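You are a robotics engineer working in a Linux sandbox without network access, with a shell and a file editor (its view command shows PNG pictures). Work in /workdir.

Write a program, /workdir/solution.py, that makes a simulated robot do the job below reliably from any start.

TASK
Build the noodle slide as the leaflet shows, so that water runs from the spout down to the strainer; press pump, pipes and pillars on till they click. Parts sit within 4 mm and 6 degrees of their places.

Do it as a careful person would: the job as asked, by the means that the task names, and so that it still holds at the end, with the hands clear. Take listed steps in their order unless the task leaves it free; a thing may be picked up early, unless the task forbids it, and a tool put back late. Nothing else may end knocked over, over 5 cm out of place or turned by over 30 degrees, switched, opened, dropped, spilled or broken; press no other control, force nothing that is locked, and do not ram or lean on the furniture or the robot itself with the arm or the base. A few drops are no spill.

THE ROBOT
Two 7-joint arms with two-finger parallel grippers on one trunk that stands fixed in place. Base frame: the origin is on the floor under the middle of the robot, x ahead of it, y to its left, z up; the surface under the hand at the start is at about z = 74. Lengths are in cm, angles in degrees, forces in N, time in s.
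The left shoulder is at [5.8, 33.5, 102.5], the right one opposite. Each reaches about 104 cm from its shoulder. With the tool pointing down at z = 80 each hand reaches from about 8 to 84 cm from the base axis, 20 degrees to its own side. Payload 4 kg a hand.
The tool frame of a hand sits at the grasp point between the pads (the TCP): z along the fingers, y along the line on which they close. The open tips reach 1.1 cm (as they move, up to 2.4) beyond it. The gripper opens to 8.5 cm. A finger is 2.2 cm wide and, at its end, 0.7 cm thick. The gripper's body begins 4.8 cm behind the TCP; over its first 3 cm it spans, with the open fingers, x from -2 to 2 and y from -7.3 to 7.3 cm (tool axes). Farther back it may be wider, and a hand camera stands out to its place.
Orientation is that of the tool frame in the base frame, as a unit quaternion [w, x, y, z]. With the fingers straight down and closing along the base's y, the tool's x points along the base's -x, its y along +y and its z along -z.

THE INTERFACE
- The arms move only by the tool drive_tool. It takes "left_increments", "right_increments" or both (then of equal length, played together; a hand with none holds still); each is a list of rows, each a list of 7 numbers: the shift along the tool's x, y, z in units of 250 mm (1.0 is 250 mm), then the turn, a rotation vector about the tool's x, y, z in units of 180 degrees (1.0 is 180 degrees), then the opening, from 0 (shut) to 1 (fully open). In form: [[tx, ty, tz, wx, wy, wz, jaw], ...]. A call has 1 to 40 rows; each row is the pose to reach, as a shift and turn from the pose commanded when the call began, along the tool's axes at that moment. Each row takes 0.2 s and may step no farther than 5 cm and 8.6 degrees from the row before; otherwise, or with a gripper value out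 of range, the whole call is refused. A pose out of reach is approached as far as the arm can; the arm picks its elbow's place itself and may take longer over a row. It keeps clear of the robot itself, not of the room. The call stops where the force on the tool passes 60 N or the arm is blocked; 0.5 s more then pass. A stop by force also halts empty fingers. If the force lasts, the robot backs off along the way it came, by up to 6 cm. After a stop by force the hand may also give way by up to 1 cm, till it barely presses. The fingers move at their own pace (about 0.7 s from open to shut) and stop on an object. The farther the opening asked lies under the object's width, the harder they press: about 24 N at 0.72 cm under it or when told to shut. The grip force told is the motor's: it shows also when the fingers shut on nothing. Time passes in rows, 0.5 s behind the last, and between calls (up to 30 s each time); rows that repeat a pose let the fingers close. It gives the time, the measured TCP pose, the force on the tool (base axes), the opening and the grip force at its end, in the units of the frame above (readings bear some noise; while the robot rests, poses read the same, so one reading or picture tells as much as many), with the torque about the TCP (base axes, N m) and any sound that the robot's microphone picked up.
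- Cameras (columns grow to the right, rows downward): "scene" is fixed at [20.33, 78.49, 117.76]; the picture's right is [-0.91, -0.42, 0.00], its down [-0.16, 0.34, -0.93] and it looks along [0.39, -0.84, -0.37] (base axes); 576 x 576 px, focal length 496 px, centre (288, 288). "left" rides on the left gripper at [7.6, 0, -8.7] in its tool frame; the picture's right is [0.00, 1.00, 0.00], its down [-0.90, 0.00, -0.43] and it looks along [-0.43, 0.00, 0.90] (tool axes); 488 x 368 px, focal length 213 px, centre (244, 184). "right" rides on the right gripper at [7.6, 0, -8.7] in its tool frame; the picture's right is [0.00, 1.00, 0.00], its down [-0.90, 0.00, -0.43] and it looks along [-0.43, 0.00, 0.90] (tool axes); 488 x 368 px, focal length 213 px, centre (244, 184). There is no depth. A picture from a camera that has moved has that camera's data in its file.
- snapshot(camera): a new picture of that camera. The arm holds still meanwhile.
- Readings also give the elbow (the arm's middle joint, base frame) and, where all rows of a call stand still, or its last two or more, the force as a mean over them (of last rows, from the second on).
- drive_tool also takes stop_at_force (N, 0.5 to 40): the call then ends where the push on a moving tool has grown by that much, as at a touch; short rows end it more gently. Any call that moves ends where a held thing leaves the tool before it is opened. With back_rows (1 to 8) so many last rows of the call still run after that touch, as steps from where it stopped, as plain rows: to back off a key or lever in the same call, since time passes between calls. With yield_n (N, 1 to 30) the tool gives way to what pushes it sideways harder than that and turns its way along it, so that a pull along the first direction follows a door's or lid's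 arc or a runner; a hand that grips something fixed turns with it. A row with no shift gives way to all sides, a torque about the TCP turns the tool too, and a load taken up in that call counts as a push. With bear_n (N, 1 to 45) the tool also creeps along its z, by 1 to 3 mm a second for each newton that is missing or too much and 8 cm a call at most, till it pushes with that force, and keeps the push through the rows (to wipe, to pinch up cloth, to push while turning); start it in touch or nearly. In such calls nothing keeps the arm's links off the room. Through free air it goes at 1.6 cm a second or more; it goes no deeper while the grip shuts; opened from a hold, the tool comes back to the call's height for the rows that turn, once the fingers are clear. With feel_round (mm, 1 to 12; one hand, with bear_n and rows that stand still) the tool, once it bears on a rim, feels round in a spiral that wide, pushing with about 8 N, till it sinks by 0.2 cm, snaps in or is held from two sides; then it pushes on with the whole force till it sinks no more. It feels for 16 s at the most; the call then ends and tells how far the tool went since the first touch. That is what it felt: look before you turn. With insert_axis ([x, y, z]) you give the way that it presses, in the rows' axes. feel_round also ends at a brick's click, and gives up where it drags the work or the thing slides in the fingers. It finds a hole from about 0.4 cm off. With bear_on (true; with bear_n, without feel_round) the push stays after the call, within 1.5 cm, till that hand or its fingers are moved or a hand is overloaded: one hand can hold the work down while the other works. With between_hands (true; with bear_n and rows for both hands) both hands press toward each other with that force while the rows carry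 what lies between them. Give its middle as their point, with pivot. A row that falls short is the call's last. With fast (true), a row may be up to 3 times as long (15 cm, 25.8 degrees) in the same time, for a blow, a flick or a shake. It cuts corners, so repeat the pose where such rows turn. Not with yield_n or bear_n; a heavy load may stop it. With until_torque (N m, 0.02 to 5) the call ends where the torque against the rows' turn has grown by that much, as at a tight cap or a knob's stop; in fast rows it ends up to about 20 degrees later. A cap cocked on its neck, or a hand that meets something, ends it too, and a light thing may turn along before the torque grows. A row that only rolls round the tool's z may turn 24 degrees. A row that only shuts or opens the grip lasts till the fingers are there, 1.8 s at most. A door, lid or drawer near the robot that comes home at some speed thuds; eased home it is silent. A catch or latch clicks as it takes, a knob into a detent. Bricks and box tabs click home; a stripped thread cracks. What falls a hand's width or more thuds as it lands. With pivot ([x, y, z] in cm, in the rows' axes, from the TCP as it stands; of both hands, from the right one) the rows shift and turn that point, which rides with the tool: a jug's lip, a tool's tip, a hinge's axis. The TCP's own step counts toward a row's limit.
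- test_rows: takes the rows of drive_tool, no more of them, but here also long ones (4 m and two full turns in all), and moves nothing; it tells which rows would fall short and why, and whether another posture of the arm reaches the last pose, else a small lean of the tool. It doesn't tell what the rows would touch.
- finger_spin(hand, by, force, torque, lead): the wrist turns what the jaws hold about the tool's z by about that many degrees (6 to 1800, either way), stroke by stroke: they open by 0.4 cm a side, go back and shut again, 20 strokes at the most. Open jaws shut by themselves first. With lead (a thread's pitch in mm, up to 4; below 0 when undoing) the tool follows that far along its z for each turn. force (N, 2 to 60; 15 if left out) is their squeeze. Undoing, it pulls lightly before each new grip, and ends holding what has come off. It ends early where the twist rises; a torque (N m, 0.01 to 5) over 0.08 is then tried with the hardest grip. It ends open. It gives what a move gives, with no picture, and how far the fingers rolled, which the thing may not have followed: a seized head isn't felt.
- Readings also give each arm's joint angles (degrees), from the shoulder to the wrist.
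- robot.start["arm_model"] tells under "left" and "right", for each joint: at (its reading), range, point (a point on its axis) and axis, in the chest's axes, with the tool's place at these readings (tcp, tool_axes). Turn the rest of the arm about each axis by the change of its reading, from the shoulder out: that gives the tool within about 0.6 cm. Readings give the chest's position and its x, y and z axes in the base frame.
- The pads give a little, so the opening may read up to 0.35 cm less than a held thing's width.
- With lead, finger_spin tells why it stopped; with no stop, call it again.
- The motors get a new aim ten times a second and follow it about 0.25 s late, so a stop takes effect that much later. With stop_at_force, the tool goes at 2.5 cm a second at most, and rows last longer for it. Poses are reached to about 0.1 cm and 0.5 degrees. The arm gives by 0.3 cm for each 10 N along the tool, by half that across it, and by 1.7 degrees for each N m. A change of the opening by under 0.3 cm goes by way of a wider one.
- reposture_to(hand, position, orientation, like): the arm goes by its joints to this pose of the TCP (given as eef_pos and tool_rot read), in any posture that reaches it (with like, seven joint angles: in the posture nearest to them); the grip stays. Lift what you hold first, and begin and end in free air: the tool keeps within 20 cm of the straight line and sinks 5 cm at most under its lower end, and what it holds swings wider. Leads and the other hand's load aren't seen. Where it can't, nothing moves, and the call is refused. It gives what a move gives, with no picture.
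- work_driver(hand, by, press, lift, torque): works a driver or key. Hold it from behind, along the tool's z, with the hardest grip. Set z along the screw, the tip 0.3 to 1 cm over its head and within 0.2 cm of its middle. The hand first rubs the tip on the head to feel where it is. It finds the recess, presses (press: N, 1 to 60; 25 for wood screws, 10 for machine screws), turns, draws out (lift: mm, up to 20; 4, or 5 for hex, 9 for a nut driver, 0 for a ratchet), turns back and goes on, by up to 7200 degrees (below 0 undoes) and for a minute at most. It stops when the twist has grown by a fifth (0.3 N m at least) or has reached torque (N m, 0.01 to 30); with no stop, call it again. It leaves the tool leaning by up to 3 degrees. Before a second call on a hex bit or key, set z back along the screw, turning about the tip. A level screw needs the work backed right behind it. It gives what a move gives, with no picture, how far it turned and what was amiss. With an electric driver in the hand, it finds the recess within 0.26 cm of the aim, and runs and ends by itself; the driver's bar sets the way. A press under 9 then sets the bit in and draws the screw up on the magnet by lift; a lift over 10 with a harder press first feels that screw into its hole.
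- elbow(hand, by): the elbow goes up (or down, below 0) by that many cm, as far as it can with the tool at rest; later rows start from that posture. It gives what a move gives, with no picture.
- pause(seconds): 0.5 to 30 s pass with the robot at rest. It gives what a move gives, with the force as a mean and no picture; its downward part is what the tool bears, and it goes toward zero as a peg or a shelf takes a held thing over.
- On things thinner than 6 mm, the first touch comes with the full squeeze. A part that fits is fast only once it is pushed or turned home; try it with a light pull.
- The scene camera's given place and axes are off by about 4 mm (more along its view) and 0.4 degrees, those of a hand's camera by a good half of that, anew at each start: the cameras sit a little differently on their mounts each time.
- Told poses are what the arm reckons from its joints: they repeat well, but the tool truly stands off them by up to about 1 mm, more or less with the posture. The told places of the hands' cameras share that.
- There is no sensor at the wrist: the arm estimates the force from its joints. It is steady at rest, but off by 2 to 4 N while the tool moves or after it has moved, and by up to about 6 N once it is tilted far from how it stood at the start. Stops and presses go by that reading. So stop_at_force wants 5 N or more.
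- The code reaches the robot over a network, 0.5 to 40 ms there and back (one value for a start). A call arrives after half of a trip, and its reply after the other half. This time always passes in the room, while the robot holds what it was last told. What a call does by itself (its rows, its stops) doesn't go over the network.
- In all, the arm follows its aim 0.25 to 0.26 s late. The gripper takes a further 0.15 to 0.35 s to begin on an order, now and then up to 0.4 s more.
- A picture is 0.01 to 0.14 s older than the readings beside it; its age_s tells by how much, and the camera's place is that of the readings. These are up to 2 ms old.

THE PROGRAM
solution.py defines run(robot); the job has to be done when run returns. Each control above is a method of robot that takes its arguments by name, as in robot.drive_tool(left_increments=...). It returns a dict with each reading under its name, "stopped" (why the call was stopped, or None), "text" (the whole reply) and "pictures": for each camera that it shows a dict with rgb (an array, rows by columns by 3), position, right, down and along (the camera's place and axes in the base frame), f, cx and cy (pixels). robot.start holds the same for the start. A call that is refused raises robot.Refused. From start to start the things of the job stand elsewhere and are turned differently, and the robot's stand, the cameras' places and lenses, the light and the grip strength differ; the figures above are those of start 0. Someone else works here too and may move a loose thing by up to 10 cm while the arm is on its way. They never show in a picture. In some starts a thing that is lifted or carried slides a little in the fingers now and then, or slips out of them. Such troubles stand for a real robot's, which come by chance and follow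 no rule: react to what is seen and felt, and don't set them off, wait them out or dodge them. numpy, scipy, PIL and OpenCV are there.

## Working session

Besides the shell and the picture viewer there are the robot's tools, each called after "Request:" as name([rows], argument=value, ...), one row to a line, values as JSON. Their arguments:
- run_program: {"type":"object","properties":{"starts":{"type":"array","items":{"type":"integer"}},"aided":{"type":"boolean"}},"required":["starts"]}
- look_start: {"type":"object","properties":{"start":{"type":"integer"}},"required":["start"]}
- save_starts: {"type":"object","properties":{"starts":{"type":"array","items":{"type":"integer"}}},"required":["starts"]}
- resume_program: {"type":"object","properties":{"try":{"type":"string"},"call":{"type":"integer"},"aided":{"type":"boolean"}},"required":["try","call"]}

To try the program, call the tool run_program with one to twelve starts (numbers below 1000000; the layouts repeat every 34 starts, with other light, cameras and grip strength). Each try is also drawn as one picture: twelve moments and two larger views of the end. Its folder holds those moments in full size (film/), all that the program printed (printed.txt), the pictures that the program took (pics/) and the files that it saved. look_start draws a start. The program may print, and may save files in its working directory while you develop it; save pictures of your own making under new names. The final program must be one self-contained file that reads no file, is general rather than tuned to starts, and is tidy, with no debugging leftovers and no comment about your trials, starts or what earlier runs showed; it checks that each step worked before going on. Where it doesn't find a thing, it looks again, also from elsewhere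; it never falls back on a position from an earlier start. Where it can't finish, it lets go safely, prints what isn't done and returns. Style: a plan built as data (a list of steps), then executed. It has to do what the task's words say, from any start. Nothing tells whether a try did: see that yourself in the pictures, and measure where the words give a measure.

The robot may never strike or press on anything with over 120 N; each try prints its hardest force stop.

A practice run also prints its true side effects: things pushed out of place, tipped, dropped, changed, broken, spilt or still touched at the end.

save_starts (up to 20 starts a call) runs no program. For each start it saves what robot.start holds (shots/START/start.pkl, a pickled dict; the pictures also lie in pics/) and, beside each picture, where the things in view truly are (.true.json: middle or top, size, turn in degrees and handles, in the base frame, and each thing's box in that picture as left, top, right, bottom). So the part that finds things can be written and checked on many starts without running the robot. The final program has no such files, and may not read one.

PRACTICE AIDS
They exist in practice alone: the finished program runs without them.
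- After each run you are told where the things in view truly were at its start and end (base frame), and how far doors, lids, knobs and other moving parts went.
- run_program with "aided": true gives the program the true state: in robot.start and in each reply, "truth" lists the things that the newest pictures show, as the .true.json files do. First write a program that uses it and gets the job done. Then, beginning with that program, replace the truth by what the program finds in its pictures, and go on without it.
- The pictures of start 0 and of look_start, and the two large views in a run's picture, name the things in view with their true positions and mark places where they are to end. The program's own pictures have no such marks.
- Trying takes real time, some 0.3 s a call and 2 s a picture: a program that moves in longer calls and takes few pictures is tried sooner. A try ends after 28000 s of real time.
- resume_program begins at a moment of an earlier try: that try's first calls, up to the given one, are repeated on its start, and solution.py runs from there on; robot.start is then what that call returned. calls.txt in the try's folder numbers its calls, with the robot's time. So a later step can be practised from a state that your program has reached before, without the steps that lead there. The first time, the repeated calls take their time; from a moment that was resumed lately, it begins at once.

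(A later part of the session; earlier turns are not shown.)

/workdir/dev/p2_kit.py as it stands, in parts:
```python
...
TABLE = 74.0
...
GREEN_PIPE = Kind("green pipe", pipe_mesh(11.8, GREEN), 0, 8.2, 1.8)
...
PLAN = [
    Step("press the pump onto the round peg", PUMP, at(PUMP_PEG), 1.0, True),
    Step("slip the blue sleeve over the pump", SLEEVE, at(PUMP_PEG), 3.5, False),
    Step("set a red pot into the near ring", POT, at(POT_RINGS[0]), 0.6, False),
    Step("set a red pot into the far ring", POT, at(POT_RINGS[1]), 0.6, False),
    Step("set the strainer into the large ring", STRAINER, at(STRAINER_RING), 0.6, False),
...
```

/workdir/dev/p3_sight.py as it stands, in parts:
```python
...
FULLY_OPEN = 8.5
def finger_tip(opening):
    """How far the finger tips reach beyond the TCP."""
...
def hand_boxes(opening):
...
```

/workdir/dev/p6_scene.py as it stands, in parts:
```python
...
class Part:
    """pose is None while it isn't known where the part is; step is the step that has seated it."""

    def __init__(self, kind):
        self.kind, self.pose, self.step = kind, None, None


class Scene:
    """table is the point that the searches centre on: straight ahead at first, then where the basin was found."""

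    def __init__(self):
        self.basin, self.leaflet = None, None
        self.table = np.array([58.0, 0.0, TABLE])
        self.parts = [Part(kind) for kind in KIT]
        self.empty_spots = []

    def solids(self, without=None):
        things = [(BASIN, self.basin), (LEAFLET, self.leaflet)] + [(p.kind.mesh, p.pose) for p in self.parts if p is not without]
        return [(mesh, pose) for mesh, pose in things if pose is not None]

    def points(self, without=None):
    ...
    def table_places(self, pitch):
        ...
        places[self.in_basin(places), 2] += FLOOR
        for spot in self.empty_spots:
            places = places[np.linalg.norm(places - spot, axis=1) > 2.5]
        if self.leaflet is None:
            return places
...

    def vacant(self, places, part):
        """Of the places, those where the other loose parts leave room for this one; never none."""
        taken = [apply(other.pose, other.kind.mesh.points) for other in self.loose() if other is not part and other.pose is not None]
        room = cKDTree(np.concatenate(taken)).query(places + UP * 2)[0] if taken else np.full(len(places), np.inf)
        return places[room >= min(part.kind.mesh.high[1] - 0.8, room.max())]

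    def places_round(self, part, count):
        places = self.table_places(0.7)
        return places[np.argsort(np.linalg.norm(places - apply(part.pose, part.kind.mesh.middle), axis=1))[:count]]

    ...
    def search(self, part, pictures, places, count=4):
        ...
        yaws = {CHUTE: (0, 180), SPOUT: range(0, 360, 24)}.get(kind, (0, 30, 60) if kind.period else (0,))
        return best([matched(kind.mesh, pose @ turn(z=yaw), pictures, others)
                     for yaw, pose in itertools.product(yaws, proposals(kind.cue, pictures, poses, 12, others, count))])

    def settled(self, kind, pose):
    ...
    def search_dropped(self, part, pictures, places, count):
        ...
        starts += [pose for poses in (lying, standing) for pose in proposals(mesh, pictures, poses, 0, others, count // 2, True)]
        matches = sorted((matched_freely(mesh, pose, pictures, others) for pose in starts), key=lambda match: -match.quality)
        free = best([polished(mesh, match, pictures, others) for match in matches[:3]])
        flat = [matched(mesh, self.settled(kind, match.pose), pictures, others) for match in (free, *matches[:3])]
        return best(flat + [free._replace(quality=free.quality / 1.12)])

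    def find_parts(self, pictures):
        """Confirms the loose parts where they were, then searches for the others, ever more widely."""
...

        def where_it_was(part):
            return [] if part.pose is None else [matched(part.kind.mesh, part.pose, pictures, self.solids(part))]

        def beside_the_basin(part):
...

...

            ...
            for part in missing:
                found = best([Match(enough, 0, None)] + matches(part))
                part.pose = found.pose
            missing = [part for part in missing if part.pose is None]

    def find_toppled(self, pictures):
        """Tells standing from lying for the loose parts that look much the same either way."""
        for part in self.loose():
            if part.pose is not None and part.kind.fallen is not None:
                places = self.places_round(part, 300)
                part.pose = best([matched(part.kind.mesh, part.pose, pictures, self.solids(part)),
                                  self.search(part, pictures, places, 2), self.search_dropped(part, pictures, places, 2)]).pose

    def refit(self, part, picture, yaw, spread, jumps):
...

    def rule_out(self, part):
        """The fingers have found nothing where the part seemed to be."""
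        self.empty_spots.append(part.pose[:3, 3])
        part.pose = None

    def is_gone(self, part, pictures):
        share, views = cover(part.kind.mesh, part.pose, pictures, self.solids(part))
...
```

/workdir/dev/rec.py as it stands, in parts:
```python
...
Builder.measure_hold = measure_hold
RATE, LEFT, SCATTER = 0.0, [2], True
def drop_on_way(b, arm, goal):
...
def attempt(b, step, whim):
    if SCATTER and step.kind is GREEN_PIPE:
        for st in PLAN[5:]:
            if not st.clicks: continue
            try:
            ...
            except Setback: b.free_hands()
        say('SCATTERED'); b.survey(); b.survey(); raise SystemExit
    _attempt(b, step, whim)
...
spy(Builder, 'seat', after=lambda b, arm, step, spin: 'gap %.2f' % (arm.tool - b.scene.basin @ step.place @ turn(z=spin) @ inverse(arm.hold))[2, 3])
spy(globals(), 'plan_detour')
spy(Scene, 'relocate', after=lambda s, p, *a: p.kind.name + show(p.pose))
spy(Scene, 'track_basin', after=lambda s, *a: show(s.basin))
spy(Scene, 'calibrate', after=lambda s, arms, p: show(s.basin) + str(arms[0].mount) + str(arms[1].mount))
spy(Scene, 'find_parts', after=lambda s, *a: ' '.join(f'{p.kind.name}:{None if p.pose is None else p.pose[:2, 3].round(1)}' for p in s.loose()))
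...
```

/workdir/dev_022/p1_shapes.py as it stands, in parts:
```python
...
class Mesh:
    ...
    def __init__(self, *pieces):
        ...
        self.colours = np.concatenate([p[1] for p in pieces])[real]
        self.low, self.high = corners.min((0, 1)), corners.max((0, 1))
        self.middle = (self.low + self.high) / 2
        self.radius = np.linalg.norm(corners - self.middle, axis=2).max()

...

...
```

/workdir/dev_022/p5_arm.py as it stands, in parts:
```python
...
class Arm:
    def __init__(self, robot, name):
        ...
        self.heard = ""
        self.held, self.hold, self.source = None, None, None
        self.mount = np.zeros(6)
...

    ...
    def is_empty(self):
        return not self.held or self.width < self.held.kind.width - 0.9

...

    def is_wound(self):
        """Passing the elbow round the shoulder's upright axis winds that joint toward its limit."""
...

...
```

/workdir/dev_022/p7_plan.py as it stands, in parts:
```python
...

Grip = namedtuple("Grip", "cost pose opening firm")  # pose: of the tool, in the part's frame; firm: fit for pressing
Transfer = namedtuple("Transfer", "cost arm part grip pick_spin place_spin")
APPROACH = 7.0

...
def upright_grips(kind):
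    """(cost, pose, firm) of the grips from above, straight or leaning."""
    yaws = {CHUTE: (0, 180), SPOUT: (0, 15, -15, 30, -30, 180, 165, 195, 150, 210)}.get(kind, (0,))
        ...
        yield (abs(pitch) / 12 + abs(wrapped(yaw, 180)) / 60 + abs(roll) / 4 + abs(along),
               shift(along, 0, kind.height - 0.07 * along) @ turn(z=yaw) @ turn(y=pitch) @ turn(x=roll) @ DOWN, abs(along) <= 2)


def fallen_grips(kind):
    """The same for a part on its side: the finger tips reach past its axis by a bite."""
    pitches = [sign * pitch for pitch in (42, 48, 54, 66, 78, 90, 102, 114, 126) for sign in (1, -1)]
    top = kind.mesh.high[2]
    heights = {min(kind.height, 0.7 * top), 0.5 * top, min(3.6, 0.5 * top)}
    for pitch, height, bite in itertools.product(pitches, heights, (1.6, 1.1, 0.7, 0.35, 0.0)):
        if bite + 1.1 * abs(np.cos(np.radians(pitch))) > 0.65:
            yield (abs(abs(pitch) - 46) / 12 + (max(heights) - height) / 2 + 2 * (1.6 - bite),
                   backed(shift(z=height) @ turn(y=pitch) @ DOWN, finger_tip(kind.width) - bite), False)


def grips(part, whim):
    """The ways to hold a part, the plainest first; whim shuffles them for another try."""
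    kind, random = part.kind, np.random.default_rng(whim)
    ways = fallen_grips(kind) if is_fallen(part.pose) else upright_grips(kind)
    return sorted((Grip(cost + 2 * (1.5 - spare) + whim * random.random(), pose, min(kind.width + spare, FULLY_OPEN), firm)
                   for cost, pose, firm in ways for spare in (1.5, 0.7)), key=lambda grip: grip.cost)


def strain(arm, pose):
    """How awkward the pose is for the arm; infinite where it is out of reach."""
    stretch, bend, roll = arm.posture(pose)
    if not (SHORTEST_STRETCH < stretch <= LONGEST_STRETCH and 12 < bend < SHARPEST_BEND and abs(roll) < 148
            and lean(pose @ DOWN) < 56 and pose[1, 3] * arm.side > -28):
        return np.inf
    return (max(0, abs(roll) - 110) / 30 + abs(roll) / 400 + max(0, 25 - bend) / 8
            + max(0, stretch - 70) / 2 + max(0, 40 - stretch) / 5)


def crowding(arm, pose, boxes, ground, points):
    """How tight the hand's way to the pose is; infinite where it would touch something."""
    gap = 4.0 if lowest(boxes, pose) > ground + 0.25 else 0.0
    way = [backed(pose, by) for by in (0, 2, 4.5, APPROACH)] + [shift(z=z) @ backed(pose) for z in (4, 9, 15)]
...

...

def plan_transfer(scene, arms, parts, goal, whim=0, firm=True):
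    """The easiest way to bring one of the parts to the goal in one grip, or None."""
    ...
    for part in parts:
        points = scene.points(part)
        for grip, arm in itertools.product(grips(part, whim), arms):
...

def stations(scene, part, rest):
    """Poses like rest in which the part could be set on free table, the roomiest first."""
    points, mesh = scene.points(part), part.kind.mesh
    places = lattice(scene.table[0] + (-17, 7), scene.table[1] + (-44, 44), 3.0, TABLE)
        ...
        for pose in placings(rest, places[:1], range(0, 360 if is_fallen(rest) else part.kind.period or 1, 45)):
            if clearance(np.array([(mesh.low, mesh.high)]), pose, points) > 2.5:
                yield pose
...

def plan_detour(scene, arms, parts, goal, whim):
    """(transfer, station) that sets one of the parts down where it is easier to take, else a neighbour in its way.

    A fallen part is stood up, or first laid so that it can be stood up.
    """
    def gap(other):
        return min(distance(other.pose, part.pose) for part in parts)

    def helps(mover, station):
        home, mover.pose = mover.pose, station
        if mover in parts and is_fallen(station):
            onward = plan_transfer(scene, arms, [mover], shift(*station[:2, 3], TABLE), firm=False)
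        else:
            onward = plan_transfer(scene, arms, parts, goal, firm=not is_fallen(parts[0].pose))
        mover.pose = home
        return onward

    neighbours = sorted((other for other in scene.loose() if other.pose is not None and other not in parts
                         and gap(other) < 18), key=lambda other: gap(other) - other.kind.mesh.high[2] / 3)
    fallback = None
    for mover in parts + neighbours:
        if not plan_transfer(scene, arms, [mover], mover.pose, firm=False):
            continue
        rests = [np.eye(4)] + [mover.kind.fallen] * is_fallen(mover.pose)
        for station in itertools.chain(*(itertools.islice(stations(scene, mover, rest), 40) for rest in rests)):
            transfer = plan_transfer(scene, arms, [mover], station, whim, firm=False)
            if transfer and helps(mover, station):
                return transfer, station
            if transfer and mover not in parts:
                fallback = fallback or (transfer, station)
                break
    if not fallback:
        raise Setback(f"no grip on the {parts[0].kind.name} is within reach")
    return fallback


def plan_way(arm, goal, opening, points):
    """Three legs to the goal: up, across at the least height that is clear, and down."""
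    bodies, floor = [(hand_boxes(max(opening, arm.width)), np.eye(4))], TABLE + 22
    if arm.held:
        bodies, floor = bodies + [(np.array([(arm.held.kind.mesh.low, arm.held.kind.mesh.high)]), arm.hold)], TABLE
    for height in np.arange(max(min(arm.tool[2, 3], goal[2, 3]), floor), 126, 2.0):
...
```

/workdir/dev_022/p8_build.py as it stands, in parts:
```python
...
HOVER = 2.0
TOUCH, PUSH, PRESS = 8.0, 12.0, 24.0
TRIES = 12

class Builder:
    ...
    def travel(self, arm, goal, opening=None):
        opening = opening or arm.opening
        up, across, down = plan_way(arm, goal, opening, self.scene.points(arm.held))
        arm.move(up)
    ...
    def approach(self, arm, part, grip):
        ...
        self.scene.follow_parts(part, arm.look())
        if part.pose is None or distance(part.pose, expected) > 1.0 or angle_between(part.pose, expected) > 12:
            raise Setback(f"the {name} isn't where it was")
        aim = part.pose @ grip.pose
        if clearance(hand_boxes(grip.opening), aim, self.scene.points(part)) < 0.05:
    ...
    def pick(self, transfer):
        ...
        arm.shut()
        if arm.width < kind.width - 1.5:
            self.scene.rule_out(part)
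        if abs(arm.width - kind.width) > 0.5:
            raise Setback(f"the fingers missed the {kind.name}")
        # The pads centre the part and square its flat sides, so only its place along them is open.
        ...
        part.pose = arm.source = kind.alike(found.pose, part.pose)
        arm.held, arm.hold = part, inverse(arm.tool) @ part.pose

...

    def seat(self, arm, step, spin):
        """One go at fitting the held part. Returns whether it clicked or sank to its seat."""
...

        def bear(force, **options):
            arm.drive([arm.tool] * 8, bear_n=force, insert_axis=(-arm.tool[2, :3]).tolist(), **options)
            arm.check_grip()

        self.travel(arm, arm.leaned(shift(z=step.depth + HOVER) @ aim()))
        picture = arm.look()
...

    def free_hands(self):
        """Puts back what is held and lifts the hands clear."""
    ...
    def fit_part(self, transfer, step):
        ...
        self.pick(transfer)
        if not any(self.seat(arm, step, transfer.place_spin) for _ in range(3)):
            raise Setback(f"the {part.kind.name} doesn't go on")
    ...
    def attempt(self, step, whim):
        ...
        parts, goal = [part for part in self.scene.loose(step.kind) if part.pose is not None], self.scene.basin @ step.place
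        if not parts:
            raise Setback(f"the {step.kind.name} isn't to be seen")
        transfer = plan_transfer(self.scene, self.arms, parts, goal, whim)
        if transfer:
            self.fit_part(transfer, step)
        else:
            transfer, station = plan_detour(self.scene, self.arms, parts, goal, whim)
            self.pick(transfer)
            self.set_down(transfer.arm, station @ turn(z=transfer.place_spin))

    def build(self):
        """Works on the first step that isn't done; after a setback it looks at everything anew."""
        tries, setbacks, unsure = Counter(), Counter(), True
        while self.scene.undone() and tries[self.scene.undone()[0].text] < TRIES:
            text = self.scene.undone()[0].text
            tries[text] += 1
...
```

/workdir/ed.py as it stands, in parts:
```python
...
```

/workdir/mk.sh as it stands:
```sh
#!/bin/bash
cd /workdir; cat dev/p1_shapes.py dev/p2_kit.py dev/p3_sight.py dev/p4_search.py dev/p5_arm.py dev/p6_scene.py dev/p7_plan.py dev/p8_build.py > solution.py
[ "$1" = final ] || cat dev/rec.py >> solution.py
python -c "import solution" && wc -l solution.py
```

```bash
cd /workdir && python - <<'EOF'
from ed import *
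sub('p6_scene','''    """pose is None while it isn't known where the part is; step is the step that has seated it."""

    def __init__(self, kind):
        self.kind, self.pose, self.step = kind, None, None
''','''    """pose is None while it isn't known where the part is; step is the step that has seated it.

    misses counts how often it was wanted and not seen; doubts are places where it wrongly seemed to be.
    """

    def __init__(self, kind):
        self.kind, self.pose, self.step = kind, None, None
        self.misses, self.doubts = 0, []

    def middle(self, pose=None):
        return apply(self.pose if pose is None else pose, self.kind.mesh.middle)

    def likeliest(self, matches):
        """The best of the matches; each doubt about its place counts against a match."""
        def trust(pose):
            return 0.6 ** sum(np.linalg.norm(self.middle(pose) - place) < 2.5 for place in self.doubts)

        return best([match._replace(quality=match.quality * trust(match.pose)) for match in matches])
''',"        self.empty_spots = []\n","",
"""        for spot in self.empty_spots:
            places = places[np.linalg.norm(places - spot, axis=1) > 2.5]
""","",
'''        """Of the places, those where the other loose parts leave room for this one; never none."""
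        taken = [apply(other.pose, other.kind.mesh.points) for other in self.loose() if other is not part and other.pose is not None]
        room = cKDTree(np.concatenate(taken)).query(places + UP * 2)[0] if taken else np.full(len(places), np.inf)
''','''        """Of the places, those where the other things leave room for this part; never none."""
        room = cKDTree(self.points(part)).query(places + UP * 2.5)[0]
''',"places[room >= min(part.kind.mesh.high[1] - 0.8, room.max())]","places[room >= min(part.kind.mesh.high[1] - 0.8, 1.8, room.max())]",
"places - apply(part.pose, part.kind.mesh.middle), axis","places - part.middle(), axis",
"""        return best([matched(kind.mesh, pose @ turn(z=yaw), pictures, others)
                     for yaw, pose in itertools.product(yaws, proposals(kind.cue, pictures, poses, 12, others, count))])
""","""        starts = proposals(kind.cue, pictures, poses, 12, others, count)
        return part.likeliest(matched(kind.mesh, pose @ turn(z=yaw), pictures, others) for yaw in yaws for pose in starts)
""",
"""        matches = sorted((matched_freely(mesh, pose, pictures, others) for pose in starts), key=lambda match: -match.quality)
        free = best([polished(mesh, match, pictures, others) for match in matches[:3]])
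        flat = [matched(mesh, self.settled(kind, match.pose), pictures, others) for match in (free, *matches[:3])]
        return best(flat + [free._replace(quality=free.quality / 1.12)])
""","""        rough = sorted((matched_freely(mesh, pose, pictures, others) for pose in starts),
                       key=lambda match: -part.likeliest([match]).quality)[:3]
        fine = [polished(mesh, match, pictures, others) for match in rough]
        rests = [self.settled(kind, match.pose) for match in rough + fine]
        rests += [self.basin @ step.place for step in self.undone()[:1] if step.kind is kind and step.clicks]
        return part.likeliest([match._replace(quality=match.quality / 1.12) for match in fine]
                              + [matched(mesh, pose, pictures, others) for pose in rests])
""",
"""            return [] if part.pose is None else [matched(part.kind.mesh, part.pose, pictures, self.solids(part))]
""","""            return [] if part.pose is None else [self.confirm(part, pictures)]
""",
"""                found = best([Match(enough, 0, None)] + matches(part))
                part.pose = found.pose
""","""                lenience = 0.8 ** min(part.misses, 4) if matches is anywhere else 1
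                part.pose = best([Match(enough * lenience, 0, None)] + matches(part)).pose
""",
'''    def find_parts(self, pictures):''','''    def confirm(self, part, pictures):
        return part.likeliest([matched(part.kind.mesh, part.pose, pictures, self.solids(part))])

    def find_parts(self, pictures):''',
'''        """Tells standing from lying for the loose parts that look much the same either way."""
        for part in self.loose():
            if part.pose is not None and part.kind.fallen is not None:
                places = self.places_round(part, 300)
                part.pose = best([matched(part.kind.mesh, part.pose, pictures, self.solids(part)),
                                  self.search(part, pictures, places, 2), self.search_dropped(part, pictures, places, 2)]).pose
''','''        """Tells standing from lying for the loose parts that aren't plainly seen as they were."""
        for part in self.loose():
            if part.pose is not None and part.kind.fallen is not None:
                found, places = self.confirm(part, pictures), self.places_round(part, 300)
                if found.quality < 3 * SURE:
                    part.pose = best([found, self.search(part, pictures, places, 2),
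                                      self.search_dropped(part, pictures, places, 2)]).pose
''',
'''    def rule_out(self, part):
        """The fingers have found nothing where the part seemed to be."""
        self.empty_spots.append(part.pose[:3, 3])
        part.pose = None

''','',
'''    def places_round(''','''    def is_taken(self, part, pose):
        """Whether another loose part is where this one would be at the pose."""
        return any(clearance(part.kind.mesh.box, pose, apply(other.pose, other.kind.mesh.points)) < 0.2
                   for other in self.loose() if other is not part and other.pose is not None)

    def places_round(''')
sub('p1_shapes',"""        self.low, self.high = corners.min((0, 1)), corners.max((0, 1))
""","""        self.low, self.high = corners.min((0, 1)), corners.max((0, 1))
        self.box = np.array([(self.low, self.high)])
""")
sub('p5_arm',"self.held, self.hold, self.source = None, None, None","self.held, self.hold, self.source, self.girth = None, None, None, 0.0",
"self.width < self.held.kind.width - 0.9","self.width < self.girth - 0.8")
s=open('dev/p7_plan.py').read()
a=s.index('def fallen_grips');b=s.index('def crowding')
s=s[:a]+'''def fallen_grips(kind):
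    """The same for a part on its side: at any height along it, the finger tips reach past its axis by a bite."""
    points, top = kind.mesh.points, kind.mesh.high[2]
    heights = [0.9, *np.linspace(4.3, top - 1.9, int(top / 3.3) + 1)] if top > 5 else [0.9, 1.6, 0.5 * top]
    for height in heights:
        width = 2 * points[np.abs(points[:, 2] - height) < 1.1, 1].max()
        for pitch, sign, bite in itertools.product((42, 48, 54, 66, 78, 90, 102, 114, 126), (1, -1), (1.6, 1.1, 0.7, 0.35, 0)):
            if bite + 1.1 * abs(np.cos(np.radians(pitch))) > 0.65:
                yield (abs(pitch - 46) / 12 + abs(height - 0.6 * top) / 2 + 2 * (1.6 - bite),
                       backed(shift(z=height) @ turn(y=sign * pitch) @ DOWN, finger_tip(width) - bite), width, False)


def grips(part, whim):
    """The ways to hold a part, the plainest first; whim shuffles them for another try."""
    random = np.random.default_rng(whim)
    ways = fallen_grips(part.kind) if is_fallen(part.pose) else upright_grips(part.kind)
    return sorted((Grip(cost + 2 * (1.5 - spare) + whim * random.random(), pose, width, min(width + spare, FULLY_OPEN), firm)
                   for cost, pose, width, firm in ways for spare in (1.5, 0.7)), key=lambda grip: grip.cost)


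def strain(arm, pose):
    """How awkward the pose is for the arm; infinite where it is out of reach."""
    if pose[2, 2] > -np.cos(np.radians(56)) or pose[1, 3] * arm.side < -28:
        return np.inf
    stretch, bend, roll = arm.posture(pose)
    if not (SHORTEST_STRETCH < stretch <= LONGEST_STRETCH and 12 < bend < SHARPEST_BEND and abs(roll) < 148):
        return np.inf
    return (max(0, abs(roll) - 110) / 30 + abs(roll) / 400 + max(0, 25 - bend) / 8
            + max(0, stretch - 70) / 2 + max(0, 40 - stretch) / 5)


'''+s[b:]
a=s.index('def plan_transfer');b=s.index('def stations')
s=s[:a]+'''def plan_transfer(scene, arms, parts, goal, whim=0, firm=True, ways=None):
    """The easiest way to bring one of the parts to the goal in one grip, or None. ways narrows the grips and arms."""
    choice, limit = None, np.inf
    for part in parts:
        if scene.is_taken(part, goal):
            continue
        points = scene.points(part)
        for grip, arm in ways or itertools.product(grips(part, whim), arms):
            room = limit - grip.cost
            if room <= 0:
                break
            if (firm and not grip.firm) or min(strain(arm, goal @ turn(z=spin) @ grip.pose) for spin in spins(part.kind)) >= room:
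                continue
            pick, pick_spin = best_spin(scene, arm, part.kind, part.pose, grip, points, room)
            if pick_spin is not None:
                place, place_spin = best_spin(scene, arm, part.kind, goal, grip, points, room - pick)
                if place_spin is not None:
                    limit = grip.cost + pick + place
                    choice = Transfer(limit, arm, part, grip, pick_spin, place_spin)
    return choice


def takings(scene, arms, part, whim):
    """The grips and arms with which the part can be taken where it is."""
    points = scene.points(part)
    return [(grip, arm) for grip, arm in itertools.product(grips(part, whim), arms)
            if best_spin(scene, arm, part.kind, part.pose, grip, points)[1] is not None]


'''+s[b:]
a=s.index('def plan_detour');b=s.index('def plan_way')
s=s[:a]+'''def plan_detour(scene, arms, parts, goal, whim):
    """(transfer, station) that sets one of the parts down where it is easier to take, else a neighbour out of the way.

    A fallen part is stood up, or first laid so that it can be stood up.
    """
    def gap(point):
        return min(np.linalg.norm(point - place) for place in [goal[:3, 3]] + [part.middle() for part in parts])

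    def helps(mover, station):
        home, mover.pose = mover.pose, station
        if mover in parts and is_fallen(station):
            onward = plan_transfer(scene, arms, [mover], shift(*station[:2, 3], TABLE), firm=False)
        else:
            onward = plan_transfer(scene, arms, parts, goal, firm=not is_fallen(parts[0].pose))
        mover.pose = home
        return onward

    neighbours = sorted((other for other in scene.loose() if other.pose is not None and other not in parts
                         and gap(other.middle()) < NEAR), key=lambda other: gap(other.middle()) - other.middle()[2])
    fallback = None
    for mover in parts + neighbours:
        ways = takings(scene, arms, mover, whim)
        rests = [np.eye(4)] * bool(ways) + [mover.kind.fallen] * (bool(ways) and is_fallen(mover.pose))
        for station in itertools.chain(*(itertools.islice(stations(scene, mover, rest), 64) for rest in rests)):
            if mover not in parts and gap(mover.middle(station)) < NEAR + 2:
                continue
            transfer = plan_transfer(scene, arms, [mover], station, firm=False, ways=ways)
            if transfer and helps(mover, station):
                return transfer, station
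            if transfer and (mover not in parts or is_fallen(mover.pose) > is_fallen(station)):
                fallback = fallback or (transfer, station)
                if mover not in parts:
                    break
    if not fallback:
        raise Setback(f"no grip on the {parts[0].kind.name} is within reach")
    return fallback


'''+s[b:]
open('dev/p7_plan.py','w').write(s)
sub('p7_plan','"cost pose opening firm")  # pose: of the tool, in the part\'s frame; firm: fit for pressing','"cost pose width opening firm")  # pose: of the tool, in the part\'s frame; firm: fit for pressing',
"APPROACH = 7.0","APPROACH, NEAR = 7.0, 18.0",
'"""(cost, pose, firm) of','"""(cost, pose, width, firm) of',
"@ turn(x=roll) @ DOWN, abs(along) <= 2)","@ turn(x=roll) @ DOWN,\n               kind.width, abs(along) <= 2)",
"clearance(np.array([(mesh.low, mesh.high)]), pose, points)","clearance(part.kind.mesh.box, pose, points)",
"points, mesh = scene.points(part), part.kind.mesh","points = scene.points(part)",
"(np.array([(arm.held.kind.mesh.low, arm.held.kind.mesh.high)]), arm.hold)","(arm.held.kind.mesh.box, arm.hold)")
sub('p8_build','''        if part.pose is None or distance(part.pose, expected) > 1.0 or angle_between(part.pose, expected) > 12:
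''','''        if part.pose is None or distance(part.pose, expected) > 1.0 or angle_between(part.pose, expected) > 12:
            part.doubts.append(part.middle(expected))
''','''        if arm.width < kind.width - 1.5:
            self.scene.rule_out(part)
        if abs(arm.width - kind.width) > 0.5:
            raise''','''        if abs(arm.width - transfer.grip.width) > 0.5:
            part.doubts.append(part.middle())
            raise''',
"arm.held, arm.hold = part, inverse(arm.tool) @ part.pose","arm.held, arm.hold, arm.girth = part, inverse(arm.tool) @ part.pose, arm.width",
'''        def bear(force, **options):
            arm.drive([arm.tool] * 8, bear_n=force, insert_axis=(-arm.tool[2, :3]).tolist(), **options)
            arm.check_grip()

''','',"            bear(","            arm.bear(",
'''    def free_hands(self):''','''    def has_landed(self, arm, step):
        """Whether the held part had dropped onto its seat. It may have clicked, so it is pressed and not lifted."""
        def offset():
            return (arm.tool @ arm.hold - self.scene.basin @ step.place)[:3, 3]

        if not step.clicks or np.hypot(*offset()[:2]) > 0.5 or offset()[2] > step.depth + 0.5:
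            return False
        arm.heard = ""
        arm.bear(PRESS)
        self.measure_hold(arm, arm.look())
        return "snap" in arm.heard or offset()[2] < 0.55 * step.depth

    def free_hands(self):''',
"        if not any(self.seat(arm","        if not self.has_landed(arm, step) and not any(self.seat(arm",
'''        if not parts:
''','''        if not parts:
            self.scene.loose(step.kind)[0].misses += 1
''',"TRIES = 12","TRIES = 16")
sub('p5_arm','''    def is_wound(self):''','''    def bear(self, force, **options):
        """Presses straight down."""
        self.drive([self.tool] * 8, bear_n=force, insert_axis=(-self.tool[2, :3]).tolist(), **options)
        self.check_grip()

    def is_wound(self):''')
EOF
./mk.sh; cat > t56.py <<'EOF'
# Monte Carlo: a click part lies flat somewhere along its way; can the planner get it home?
from t11 import *
def solve(sc,arms,st,log=None):
    ps=[p for p in sc.loose(st.kind) if p.pose is not None];d=''
    for _ in range(6):
        if plan_transfer(sc,arms,ps,sc.basin@st.place): return True,d
        try: tr,stn=plan_detour(sc,arms,ps,sc.basin@st.place,0)
        except Setback: return False,d
        d+=('n' if tr.part not in ps else 'L' if is_fallen(stn) else 'U')+f'{tr.cost:.0f} ';tr.part.pose=stn
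    return False,d+'loop'
def case(i,k,seed):
    rng=np.random.default_rng([i,k,seed]);sc,arms=true_scene(i)
    for st in PLAN[:k]:
        c=sorted(sc.loose(st.kind),key=lambda p:p.pose is None);c[0].step=st
    sc.set_basin(sc.basin);st=PLAN[k];p=sc.loose(st.kind)[0]
    if p.pose is None: return None
    pts=sc.points(p);tree=cKDTree(pts[pts[:,2]>74.65]);goal=(sc.basin@st.place)[:2,3];m=p.kind.mesh
    for _ in range(300):
        xy=p.pose[:2,3]+(goal-p.pose[:2,3])*rng.uniform(0,1)**1.5+rng.normal(0,4,2)
        F=sc.settled(p.kind,shift(*xy,74)@turn(z=rng.uniform(0,360))@p.kind.fallen)
        if xy[0]>sc.basin[0,3]-21 and tree.query(apply(F,m.points))[0].min()>.25 and clearance(m.box*.6+.4*m.middle,F,pts)>0: break
    p.pose=F;return sc,arms,st,p
if __name__=='__main__':
  seed=int(sys.argv[1])
  for i in map(int,sys.argv[2:]):
    out=[];t=time.time()
    for k,st in enumerate(PLAN):
        c=st.clicks and case(i,k,seed)
        if not c: continue
        sc,arms,st,p=c;rel=(p.middle()-sc.basin[:3,3])[:2].round();inb=sc.in_basin(p.middle());ax=p.pose[:2,2].round(1)
        ok,d=solve(sc,arms,st);out.append(f"{k}{'B' if inb else ''}:{d}"+('' if ok else f'FAIL{rel}{ax}'))
    print(i,'|'.join(out),round(time.time()-t),flush=True)
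EOF
cat > t57.py <<'EOF'
from t48 import *
from t56 import solve
for run in sys.argv[1:]:
    rebuild(run);sc,arms=scene_of(run);t=time.time();print(run,solve(sc,arms,sc.undone()[0]),round(time.time()-t),flush=True)
EOF
(timeout 570 python t57.py 022_start{37,47,49,70} > o1.txt 2>&1 & timeout 570 python t56.py 0 0 1 2 3 4 5 6 7 8 9 > o2.txt 2>&1; wait; cat o1.txt o2.txt)
```

```text
1692 solution.py
022_start37 (True, 'L7 U5 ') 32
022_start47 (False, '') 1
022_start49 (False, '') 1
022_start70 (True, 'L19 U5 ') 4
0 0:U5 |5:U10 |6:L9 U8 |7B:L8 U4 |8:U5 |9:L16 U5 |14:FAIL[16. -4.][-0.2  1. ] 41
1 0:L8 U12 |5:L7 U5 |6:L15 U6 |7:U6 |8:U13 |9:U4 |14:U4  61
2 0:U5 |5B:U11 |6:n1 FAIL[ 31. -12.][0.2 0.9]|7:L6 U4 |8:U5 |9:L6 U5 |14B:FAIL[ 2. -9.][-0.5 -0.9] 27
3 0:L6 U7 |5:U7 |6:L20 U6 |7B:L5 U4 |8:U5 |9:U7 |14:U4  35
4 0:L10 U8 |5:L11 U5 |6:L5 U5 |7:L5 U5 |8:U7 |9:L5 U7 |14:U4  49
5 0B:U6 |5:L6 U6 |6:L4 U5 |7:U5 |8B:L10 U4 |9:L13 U7 |14:U4  44
6 0B:U7 |5:U6 |6:L9 U5 |7:L6 U5 |8:U5 |9:U7 |14:U10  24
7 0B:n1 n1 FAIL[-11.  -5.][-0.2  1. ]|5:U6 |6:U5 |7:U4 |8:U4 |9B:n2 FAIL[ -4. -12.][1. 0.]|14:U4  48
8 0:n0 n1 FAIL[ 24. -21.][-0.  1.]|5:L6 U6 |6B:L12 U5 |7:L10 U5 |8:L7 U5 |9:U5 |14:U4  36
9 0B:U7 |5:U5 |6:FAIL[16.  5.][-0.  1.]|7:L8 U4 |8:U5 |9:L6 U4 |14:U4  29
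```

```bash
cd /workdir && tail -3 runs/023_start76/calls.txt | cut -c1-150; cat dev/p[1-7]_*.py > solution.py; cat >> solution.py <<'EOF'

def run(robot):
    arm = Arm.__new__(Arm); arm.robot, arm.name, arm.side = robot, "right", -1
    arm.shoulder = np.array([5.8, -33.5, 102.5]); arm.note(robot.start if "right_eef_pos" in robot.start else robot.pause(seconds=0.5))
    arm.opening, arm.closed, arm.heard, arm.held = FULLY_OPEN, True, "", None
    def truth(name):
        return [(t['centre'], t['yaw'], t['tilt']) for t in robot.snapshot(camera="right")["truth"] if t['name'] == name]
    for name, (x, y, z), d, force in (("yellow pillar", (49.8, -16.7, 77.0), (3.0, -1.0), 5), ("long green pipe", (61.5, -13.15, 76.7), (0.3, -3.0), 5),
                                      ("blue pillar", (74.4, -14.7, 76.4), (0, -3.5), 5), ("short brown pipe", (63.7, -30.5, 76.1), (-2.0, -3.0), 5)):
        top = arm.leaned(shift(x, y, z + finger_tip(0) + 1.2) @ turn(z=180) @ DOWN)
        arm.move([arm.leaned(shift(z=100 - arm.tool[2, 3]) @ arm.tool)]); arm.move(arm.swing(arm.tool, shift(z=12) @ top))
        print(name, 'before', truth(name))
        arm.move([top])
        print(arm.drive(between(arm.tool, shift(z=-2) @ top, 0.25), stop_at_force=6), arm.tool[:3, 3].round(2))
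        print(arm.drive(between(arm.tool, shift(*d) @ arm.tool, 0.3), bear_n=force, insert_axis=(-arm.tool[2, :3]).tolist()), arm.tool[:3, 3].round(2))
        arm.move([shift(z=12) @ arm.tool]); print('   after', truth(name), 'asked', d)
EOF
```

```text
261 376.3 s snapshot
262 377.8 s drive_tool
263 377.8 s snapshot
```

Request:
resume_program(try="023_start76", call=262, aided=true)

```text
start 76: the program ran to its end; ended at 420 s after 32 calls; force stops 0; side effects: none; picture: runs/029_start76/film.png
truly, at the start (base frame, cm): green chute middle [46.8, 23.6, 76.4], turned -94.0 degrees; green chute middle [54.2, 19.8, 76.4], turned 94.0 degrees; green chute middle [61.1, 21.8, 76.4], turned -93.0 degrees; green chute middle [79.5, 27.6, 76.4], turned 65.0 degrees; blue filter sleeve middle [67.0, -51.7, 75.4], turned -42.0 degrees; water spout middle [38.5, 28.9, 75.6], turned 124.0 degrees; noodle strainer middle [47.0, -32.9, 76.0], turned 31.0 degrees; red relish pot middle [52.6, -45.8, 76.0], turned -128.0 degrees; red relish pot middle [44.0, -46.4, 76.0], turned 85.0 degrees; red pillar middle [37.7, -31.0, 82.4], turned 125.0 degrees; yellow pillar middle [78.3, -47.2, 80.4], turned -136.0 degrees; blue pillar middle [75.2, -11.8, 78.4], turned 160.0 degrees; white pillar middle [36.1, -40.4, 76.4], turned -59.0 degrees; little white pump middle [75.3, -32.7, 76.4], turned 123.0 degrees; long green pipe middle [61.9, -41.5, 79.9], turned -97.0 degrees; short brown pipe middle [64.1, -32.9, 78.3], turned 161.0 degrees
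truly, at the end (base frame, cm): green chute middle [46.8, 23.6, 76.4], turned -94.0 degrees; green chute middle [54.2, 19.8, 76.4], turned 94.0 degrees; green chute middle [61.1, 21.8, 76.4], turned -93.0 degrees; green chute middle [79.5, 27.6, 76.4], turned 65.0 degrees; blue filter sleeve middle [52.0, -3.6, 76.0], turned -46.0 degrees; water spout middle [38.5, 28.9, 75.6], turned 124.0 degrees; noodle strainer middle [47.4, 1.5, 76.6], turned -20.0 degrees; red relish pot middle [59.9, -8.4, 76.6], turned -78.0 degrees; red relish pot middle [54.3, -10.6, 76.6], turned 161.0 degrees; red pillar middle [37.5, -30.9, 82.4], turned 126.0 degrees; yellow pillar middle [52.1, -17.2, 75.9], turned 60.0 degrees; blue pillar middle [74.3, -17.7, 75.3], turned 43.0 degrees; white pillar middle [58.7, -41.0, 76.4], turned -42.0 degrees; little white pump middle [52.0, -3.5, 77.0], turned 127.0 degrees; long green pipe middle [62.3, -13.5, 75.7], turned -77.0 degrees; short brown pipe middle [62.5, -31.2, 75.1], turned -148.0 degrees
yellow pillar before [([49.2, -16.4, 75.9], 61.0, 94)]
stopped in row 7 (right hand): the force on the tool changed by as much as was asked; the commanded pose now lies on the row's line, as far along as the tool got [ 49.82 -16.69  79.36]
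None [ 52.73 -17.48  79.36]
   after [([52.1, -17.2, 75.9], 60.0, 94)] asked (3.0, -1.0)
long green pipe before [([62.2, -13.1, 75.7], 39.0, 93)]
stopped in row 8 (right hand): the force on the tool changed by as much as was asked; the commanded pose now lies on the row's line, as far along as the tool got [ 61.53 -13.12  79.05]
None [ 61.83 -16.19  78.15]
   after [([62.3, -13.5, 75.7], -77.0, 93)] asked (0.3, -3.0)
blue pillar before [([74.4, -14.7, 75.3], 45.0, 96)]
stopped in row 8 (right hand): the force on the tool changed by as much as was asked; the commanded pose now lies on the row's line, as far along as the tool got [ 74.51 -14.69  78.77]
None [ 74.43 -18.2   78.71]
   after [([74.3, -17.7, 75.3], 43.0, 96)] asked (0, -3.5)
short brown pipe before [([63.7, -30.5, 75.1], -146.0, 95)]
stopped in row 9 (right hand): the force on the tool changed by as much as was asked; the commanded pose now lies on the row's line, as far along as the tool got [ 63.79 -30.47  78.36]
None [ 61.72 -33.5   77.94]
   after [([62.5, -31.2, 75.1], -148.0, 94)] asked (-2.0, -3.0)
```

```bash
cd /workdir && python - <<'EOF'
from ed import *
sub('p7_plan','''    if not fallback:
        raise Setback(f"no grip on the {parts[0].kind.name} is within reach")
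    return fallback

''','''    return fallback


def plan_drag(scene, arms, part, whim):
    """(arm, pose, stroke): shut fingers press on a fallen part's back and draw it toward where it can be taken."""
    points, home, boxes = scene.points(part), part.pose, hand_boxes(0)
    body = apply(home, part.kind.mesh.points)
    middle, obstacles = body.mean(0), cKDTree(points[points[:, 2] > body[:, 2].min() + 0.3])
    back = shift(*middle[:2], body[np.linalg.norm((body - middle)[:, :2], axis=1) < 1.3, 2].max())
    presses = [backed(back @ turn(z=yaw) @ turn(y=pitch) @ DOWN, finger_tip(0))
               for pitch in (0, 12, -12, 24, -24, 36, -36, 48, -48) for yaw in range(0, 360, 30)]

    def room(stroke):
        return obstacles.query(body + stroke, distance_upper_bound=2.5)[0].min(initial=2.5)

    def helps(stroke):
        part.pose = shift(*stroke) @ home
        ways, part.pose = takings(scene, arms, part, 0), home
        return len(ways) > 3

    random = np.random.default_rng(whim)
    strokes = [apply(turn(z=yaw), (length, 0, 0)) for yaw in range(0, 360, 20) for length in (3, 6)[:1 + bool(part.kind.period)]]
    strokes = [stroke for stroke in strokes if min(map(room, np.outer((0.3, 0.6, 1), stroke))) > min(room(0), 0.4) - 0.15]
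    drags = []
    for stroke in sorted(strokes, key=lambda stroke: 0.1 * stroke[0] - room(stroke) + 0.5 * whim * random.random()):
        drags += itertools.islice(((arm, pose, stroke) for pose, arm in itertools.product(presses, arms) if all(
            strain(arm, step) < 4 and crowding(arm, step, boxes, TABLE, points) < np.inf
            for step in (pose, shift(*stroke / 2) @ pose, shift(*stroke) @ pose))), 1)
        if drags and drags[-1][2] is stroke and helps(stroke):
            return drags[-1]
    return drags[0] if drags else None

''','''"""(transfer, station) that sets one of the parts down where it is easier to take, else a neighbour out of the way.

    A fallen''','''"""(transfer, station) that sets one of the parts down where it is easier to take, else a neighbour aside, or None.

    A fallen''')
sub('p8_build',"        opening = opening or arm.opening\n","        opening = arm.opening if opening is None else opening\n",
'''    def seat(self, arm''','''    def drag(self, part, arm, pose, stroke):
        self.make_ready(arm)
        self.travel(arm, shift(z=1.5) @ pose, 0)
        if arm.drive(between(arm.tool, shift(z=-0.9) @ pose, 0.25), stop_at_force=DRAG + 1):
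            arm.bear(DRAG, stroke)
            part.pose = shift(*stroke) @ part.pose
        else:
            part.doubts.append(part.middle())
        arm.move([shift(z=4) @ arm.tool])
        self.look_again()

    def seat(self, arm''',"TOUCH, PUSH, PRESS = 8.0, 12.0, 24.0","DRAG, TOUCH, PUSH, PRESS = 5.0, 8.0, 12.0, 24.0",
'''        if transfer:
            self.fit_part(transfer, step)
        else:
            transfer, station = plan_detour(self.scene, self.arms, parts, goal, whim)
            self.pick(transfer)
            self.set_down(transfer.arm, station @ turn(z=transfer.place_spin))
''','''        if transfer:
            return self.fit_part(transfer, step)
        detour = plan_detour(self.scene, self.arms, parts, goal, whim)
        if detour:
            transfer, station = detour
            self.pick(transfer)
            return self.set_down(transfer.arm, station @ turn(z=transfer.place_spin))
        drag = is_fallen(parts[0].pose) and plan_drag(self.scene, self.arms, parts[0], whim)
        if not drag:
            raise Setback(f"no grip on the {step.kind.name} is within reach")
        return self.drag(parts[0], *drag)
''')
sub('p5_arm','''    def bear(self, force, **options):
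        """Presses straight down."""
        self.drive([self.tool] * 8, bear_n=force, insert_axis=(-self.tool[2, :3]).tolist(), **options)
''','''    def bear(self, force, stroke=None, **options):
        """Presses straight down, at rest or along a stroke."""
        poses = [self.tool] * 8 if stroke is None else between(self.tool, shift(*stroke) @ self.tool, 0.3)
        self.drive(poses, bear_n=force, insert_axis=(-self.tool[2, :3]).tolist(), **options)
''')
sub('t56.py','''        try: tr,stn=plan_detour(sc,arms,ps,sc.basin@st.place,0)
        except Setback: return False,d
''','''        r=plan_detour(sc,arms,ps,sc.basin@st.place,0)
        if not r:
            g=is_fallen(ps[0].pose) and plan_drag(sc,arms,ps[0],0)
            if not g: return False,d
            d+=f'D{g[2][:2].round().astype(int)} ';ps[0].pose=shift(*g[2]*(1 if st.kind.period else .5))@ps[0].pose;continue
        tr,stn=r
''',"range(6)","range(9)")
EOF
./mk.sh; (timeout 575 python t57.py 022_start{47,49} > o1.txt 2>&1 && timeout 500 python t56.py 0 0 2 7 8 9 >> o1.txt 2>&1 & timeout 575 python t56.py 0 10 11 12 13 14 15 16 17 18 19 > o2.txt 2>&1; wait; cat o1.txt o2.txt)
```

```text
1737 solution.py
022_start47 (False, '') 14
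022_start49 (True, 'D[-3 -5] L9 U8 ') 9
0 0:U5 |5:U10 |6:L9 U8 |7B:L8 U4 |8:U5 |9:L16 U5 |14:FAIL[16. -4.][-0.2  1. ] 38
2 0:U5 |5B:U11 |6:n1 FAIL[ 31. -12.][0.2 0.9]|7:L6 U4 |8:U5 |9:L6 U5 |14B:FAIL[ 2. -9.][-0.5 -0.9] 30
7 0B:n1 n1 D[ 2 -2] L15 U9 |5:U6 |6:U5 |7:U4 |8:U4 |9B:n2 D[3 0] D[-3  0] D[3 0] D[-3  0] D[3 0] D[-3  0] D[3 0] D[-3  0] loopFAIL[ -4. -12.][1. 0.]|14:U4  100
8 0:n0 n1 D[-3  0] U7 |5:L6 U6 |6B:L12 U5 |7:L10 U5 |8:L7 U5 |9:U5 |14:U4  42
9 0B:U7 |5:U5 |6:D[2 2] L8 U6 |7:L8 U4 |8:U5 |9:L6 U4 |14:U4  37
10 0:U9 |5B:U12 |6:L6 U5 |7B:L9 U6 |8:U5 |9:U4 |14:L15 U5  43
11 0:L12 U6 |5:U4 |6:L7 U5 |7:L4 U4 |8:U6 |9:U4 |14:U5  36
12 0:U2 |5:U6 |6:L6 U5 |7:L10 U6 |8:U5 |9:U5 |14B:FAIL[  5. -10.][-0.6 -0.8] 29
13 0:U8 |5:L8 U9 |6:U5 |7:L11 U5 |8:L10 U8 |9:U6 |14:U5  30
14 0:L11 U5 |5:U12 |6:L6 U9 |7:L8 U5 |8:U7 |9:U10 |14:U4  29
15 0:n0 n0 n1 L19 U5 |5:U6 |6:L6 U8 |7:U4 |8:U5 |9:U7 |14:U4  54
16 0B:L14 U5 |5:U5 |6:L6 U6 |7B:L5 U4 |8:L6 U5 |9:L6 U5 |14:L9 U4  43
17 0B:U7 |5:L6 U5 |6:L8 U5 |7:L6 U4 |8:U5 |9:U4 |14:U11  32
18 0:U7 |5:L7 U5 |6:U5 |7:U4 |8:L8 U5 |9:U7 |14:L13 U4  38
19 0:U7 |5:U11 |6B:L7 U5 |7:L7 U5 |8:U4 |9:U13 |14:L11 U5  35
```

```bash
cd /workdir && cat > t49.py <<'EOF'
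from t48 import *
sc,arms=scene_of('022_start47');st=sc.undone()[0];p=sc.loose(st.kind)[0];pts=sc.points(p)
print((inverse(sc.basin)@p.pose).round(2),[(q.kind.name,(q.pose-sc.basin)[:2,3].round()) for q in sc.loose() if q.pose is not None])
why=Counter();res=[]
for g in grips(p,0):
    for arm in arms:
        for spin in spins(p.kind):
            pose=p.pose@turn(z=spin)@g.pose
            if strain(arm,pose)==np.inf: continue
            b=hand_boxes(g.opening)
            if lowest(b,pose)>74.85: res.append((round(float(min(clearance(b,backed(pose,k),pts) for k in (0,2,4.5,7))),2),round(lean(g.pose@DOWN)),g.pose[:3,3].round(1).tolist(),g.opening,pose))
res.sort(key=lambda r:-r[0])
for r in res[:6]:
    b=hand_boxes(r[3]);d=np.array([clearance(b,r[4],q[None]) for q in pts[np.linalg.norm(pts-r[4][:3,3],axis=1)<8]]);q=pts[np.linalg.norm(pts-r[4][:3,3],axis=1)<8][d.argmin()]
    print(r[:4],apply(inverse(sc.basin),q).round(1),apply(inverse(r[4]),q).round(1))
EOF
python t49.py
```

```text
[[ 0.36 -0.93 -0.02  6.98]
 [-0.12 -0.07  0.99 -4.09]
 [-0.92 -0.36 -0.13  2.81]
 [ 0.    0.    0.    1.  ]] [('chute', array([ 8., 27.])), ('chute', array([19., 33.])), ('chute', array([-10.,  31.])), ('chute', array([-2., 32.])), ('red pillar', array([  0., -21.])), ('yellow pillar', array([-17., -26.])), ('blue pillar', array([ 7., -4.])), ('brown pipe', array([  6., -46.])), ('spout', array([-21.,  23.]))]
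(0.0, 48, [1.7, 0.0, 2.5], np.float64(4.660000000000001)) [ 3.5 -2.4  2.3] [-0.  -3.3  1. ]
(0.0, 66, [1.8, 0.0, 1.7], np.float64(4.660000000000001)) [ 4.5 -2.7  1.2] [ 0.8 -2.8  2.1]
(0.0, 66, [1.8, 0.0, 1.7], np.float64(4.660000000000001)) [ 4.5 -2.7  1.2] [ 0.8 -2.8  2.1]
(0.0, 48, [1.7, 0.0, 2.5], np.float64(3.860000000000001)) [2.1 1.5 4.6] [ 0.6 -3.5 -3.7]
(0.0, 90, [1.6, 0.0, 0.9], np.float64(4.660000000000001)) [ 4.5 -2.7  1.2] [ 0.7 -2.8  2.1]
(0.0, 90, [1.6, 0.0, 0.9], np.float64(4.660000000000001)) [ 4.5 -2.7  1.2] [ 0.7 -2.8  2.1]
```

```bash
cd /workdir && python - <<'EOF'
from ed import *
sub('p7_plan','''    middle, obstacles = body.mean(0), cKDTree(points[points[:, 2] > body[:, 2].min() + 0.3])
    back = shift(*middle[:2], body[np.linalg.norm((body - middle)[:, :2], axis=1) < 1.3, 2].max())
    presses = [backed(back @ turn(z=yaw) @ turn(y=pitch) @ DOWN, finger_tip(0))
               for pitch in (0, 12, -12, 24, -24, 36, -36, 48, -48) for yaw in range(0, 360, 30)]
''','''    obstacles = cKDTree(points[points[:, 2] > body[:, 2].min() + 0.3])
    backs = [shift(x, y, body[np.linalg.norm(body[:, :2] - (x, y), axis=1) < 1.3, 2].max())
             for x, y, _ in (body.mean(0), apply(home, 0.9 * UP), apply(home, 0.7 * part.kind.mesh.high[2] * UP))]
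    presses = [(arm, backed(back @ turn(z=yaw) @ turn(y=pitch) @ DOWN, finger_tip(0))) for back in backs
               for pitch in (0, 12, -12, 24, -24, 36, -36, 48, -48) for yaw in range(0, 360, 30) for arm in arms]

    def works(arm, pose):
        return strain(arm, pose) < 4 and crowding(arm, pose, boxes, TABLE, points) < np.inf
''','''    drags = []
    for stroke in sorted(strokes, key=lambda stroke: 0.1 * stroke[0] - room(stroke) + 0.5 * whim * random.random()):
        drags += itertools.islice(((arm, pose, stroke) for pose, arm in itertools.product(presses, arms) if all(
            strain(arm, step) < 4 and crowding(arm, step, boxes, TABLE, points) < np.inf
            for step in (pose, shift(*stroke / 2) @ pose, shift(*stroke) @ pose))), 1)
        if drags and drags[-1][2] is stroke and helps(stroke):
            return drags[-1]
    return drags[0] if drags else None
''','''    presses, fallback = [press for press in presses if works(*press)], None
    for stroke in sorted(strokes, key=lambda stroke: 0.1 * stroke[0] - room(stroke) + 0.5 * whim * random.random()):
        drag = next(((arm, pose, stroke) for arm, pose in presses
                     if works(arm, shift(*stroke) @ pose) and works(arm, shift(*stroke / 2) @ pose)), None)
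        if drag and helps(stroke):
            return drag
        fallback = fallback or drag
    return fallback
''')
sub('p8_build','''        arm.move([shift(z=4) @ arm.tool])
        self.look_again()
''','''        arm.move([shift(z=4) @ arm.tool])
''','''        if transfer:
            return self.fit_part(transfer, step)
        detour = plan_detour(self.scene, self.arms, parts, goal, whim)
        if detour:
            transfer, station = detour
            self.pick(transfer)
            return self.set_down(transfer.arm, station @ turn(z=transfer.place_spin))
        drag = is_fallen(parts[0].pose) and plan_drag(self.scene, self.arms, parts[0], whim)
        if not drag:
            raise Setback(f"no grip on the {step.kind.name} is within reach")
        return self.drag(parts[0], *drag)
''','''        detour = None if transfer else plan_detour(self.scene, self.arms, parts, goal, whim)
        if transfer:
            self.fit_part(transfer, step)
        elif detour:
            transfer, station = detour
            self.pick(transfer)
            self.set_down(transfer.arm, station @ turn(z=transfer.place_spin))
        else:
            drag = is_fallen(parts[0].pose) and plan_drag(self.scene, self.arms, parts[0], whim)
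            if drag:
                self.drag(parts[0], *drag)
            raise Setback(f"no grip on the {step.kind.name} was within reach")
''')
sub('dev/rec.py',"""    if SCATTER and step.kind is GREEN_PIPE:
""","""    if SCATTER and step.kind is GREEN_PIPE:
        SCATTER.clear()
""","RATE, LEFT, SCATTER = 0.0, [2], True","RATE, LEFT, SCATTER = 0.0, [2], [1]","say('SCATTERED'); b.survey(); b.survey(); raise SystemExit","say('SCATTERED'); raise Setback('scattered')",
"spy(globals(), 'plan_detour')","spy(globals(), 'plan_detour')\nspy(globals(), 'plan_drag')\nspy(Builder, 'drag')\nspy(Scene, 'find_toppled', after=lambda s, *a: ' '.join(f'{p.kind.name}:{p.middle().round(1)}{lean(p.pose):.0f}' for p in s.loose() if p.pose is not None and lean(p.pose) > 0.1))")
EOF
./mk.sh; timeout 300 python t57.py 022_start{47,49}
```

```text
1745 solution.py
022_start47 (True, 'D[3 5] L12 U4 ') 10
022_start49 (True, 'D[-3 -5] L9 U8 ') 10
```

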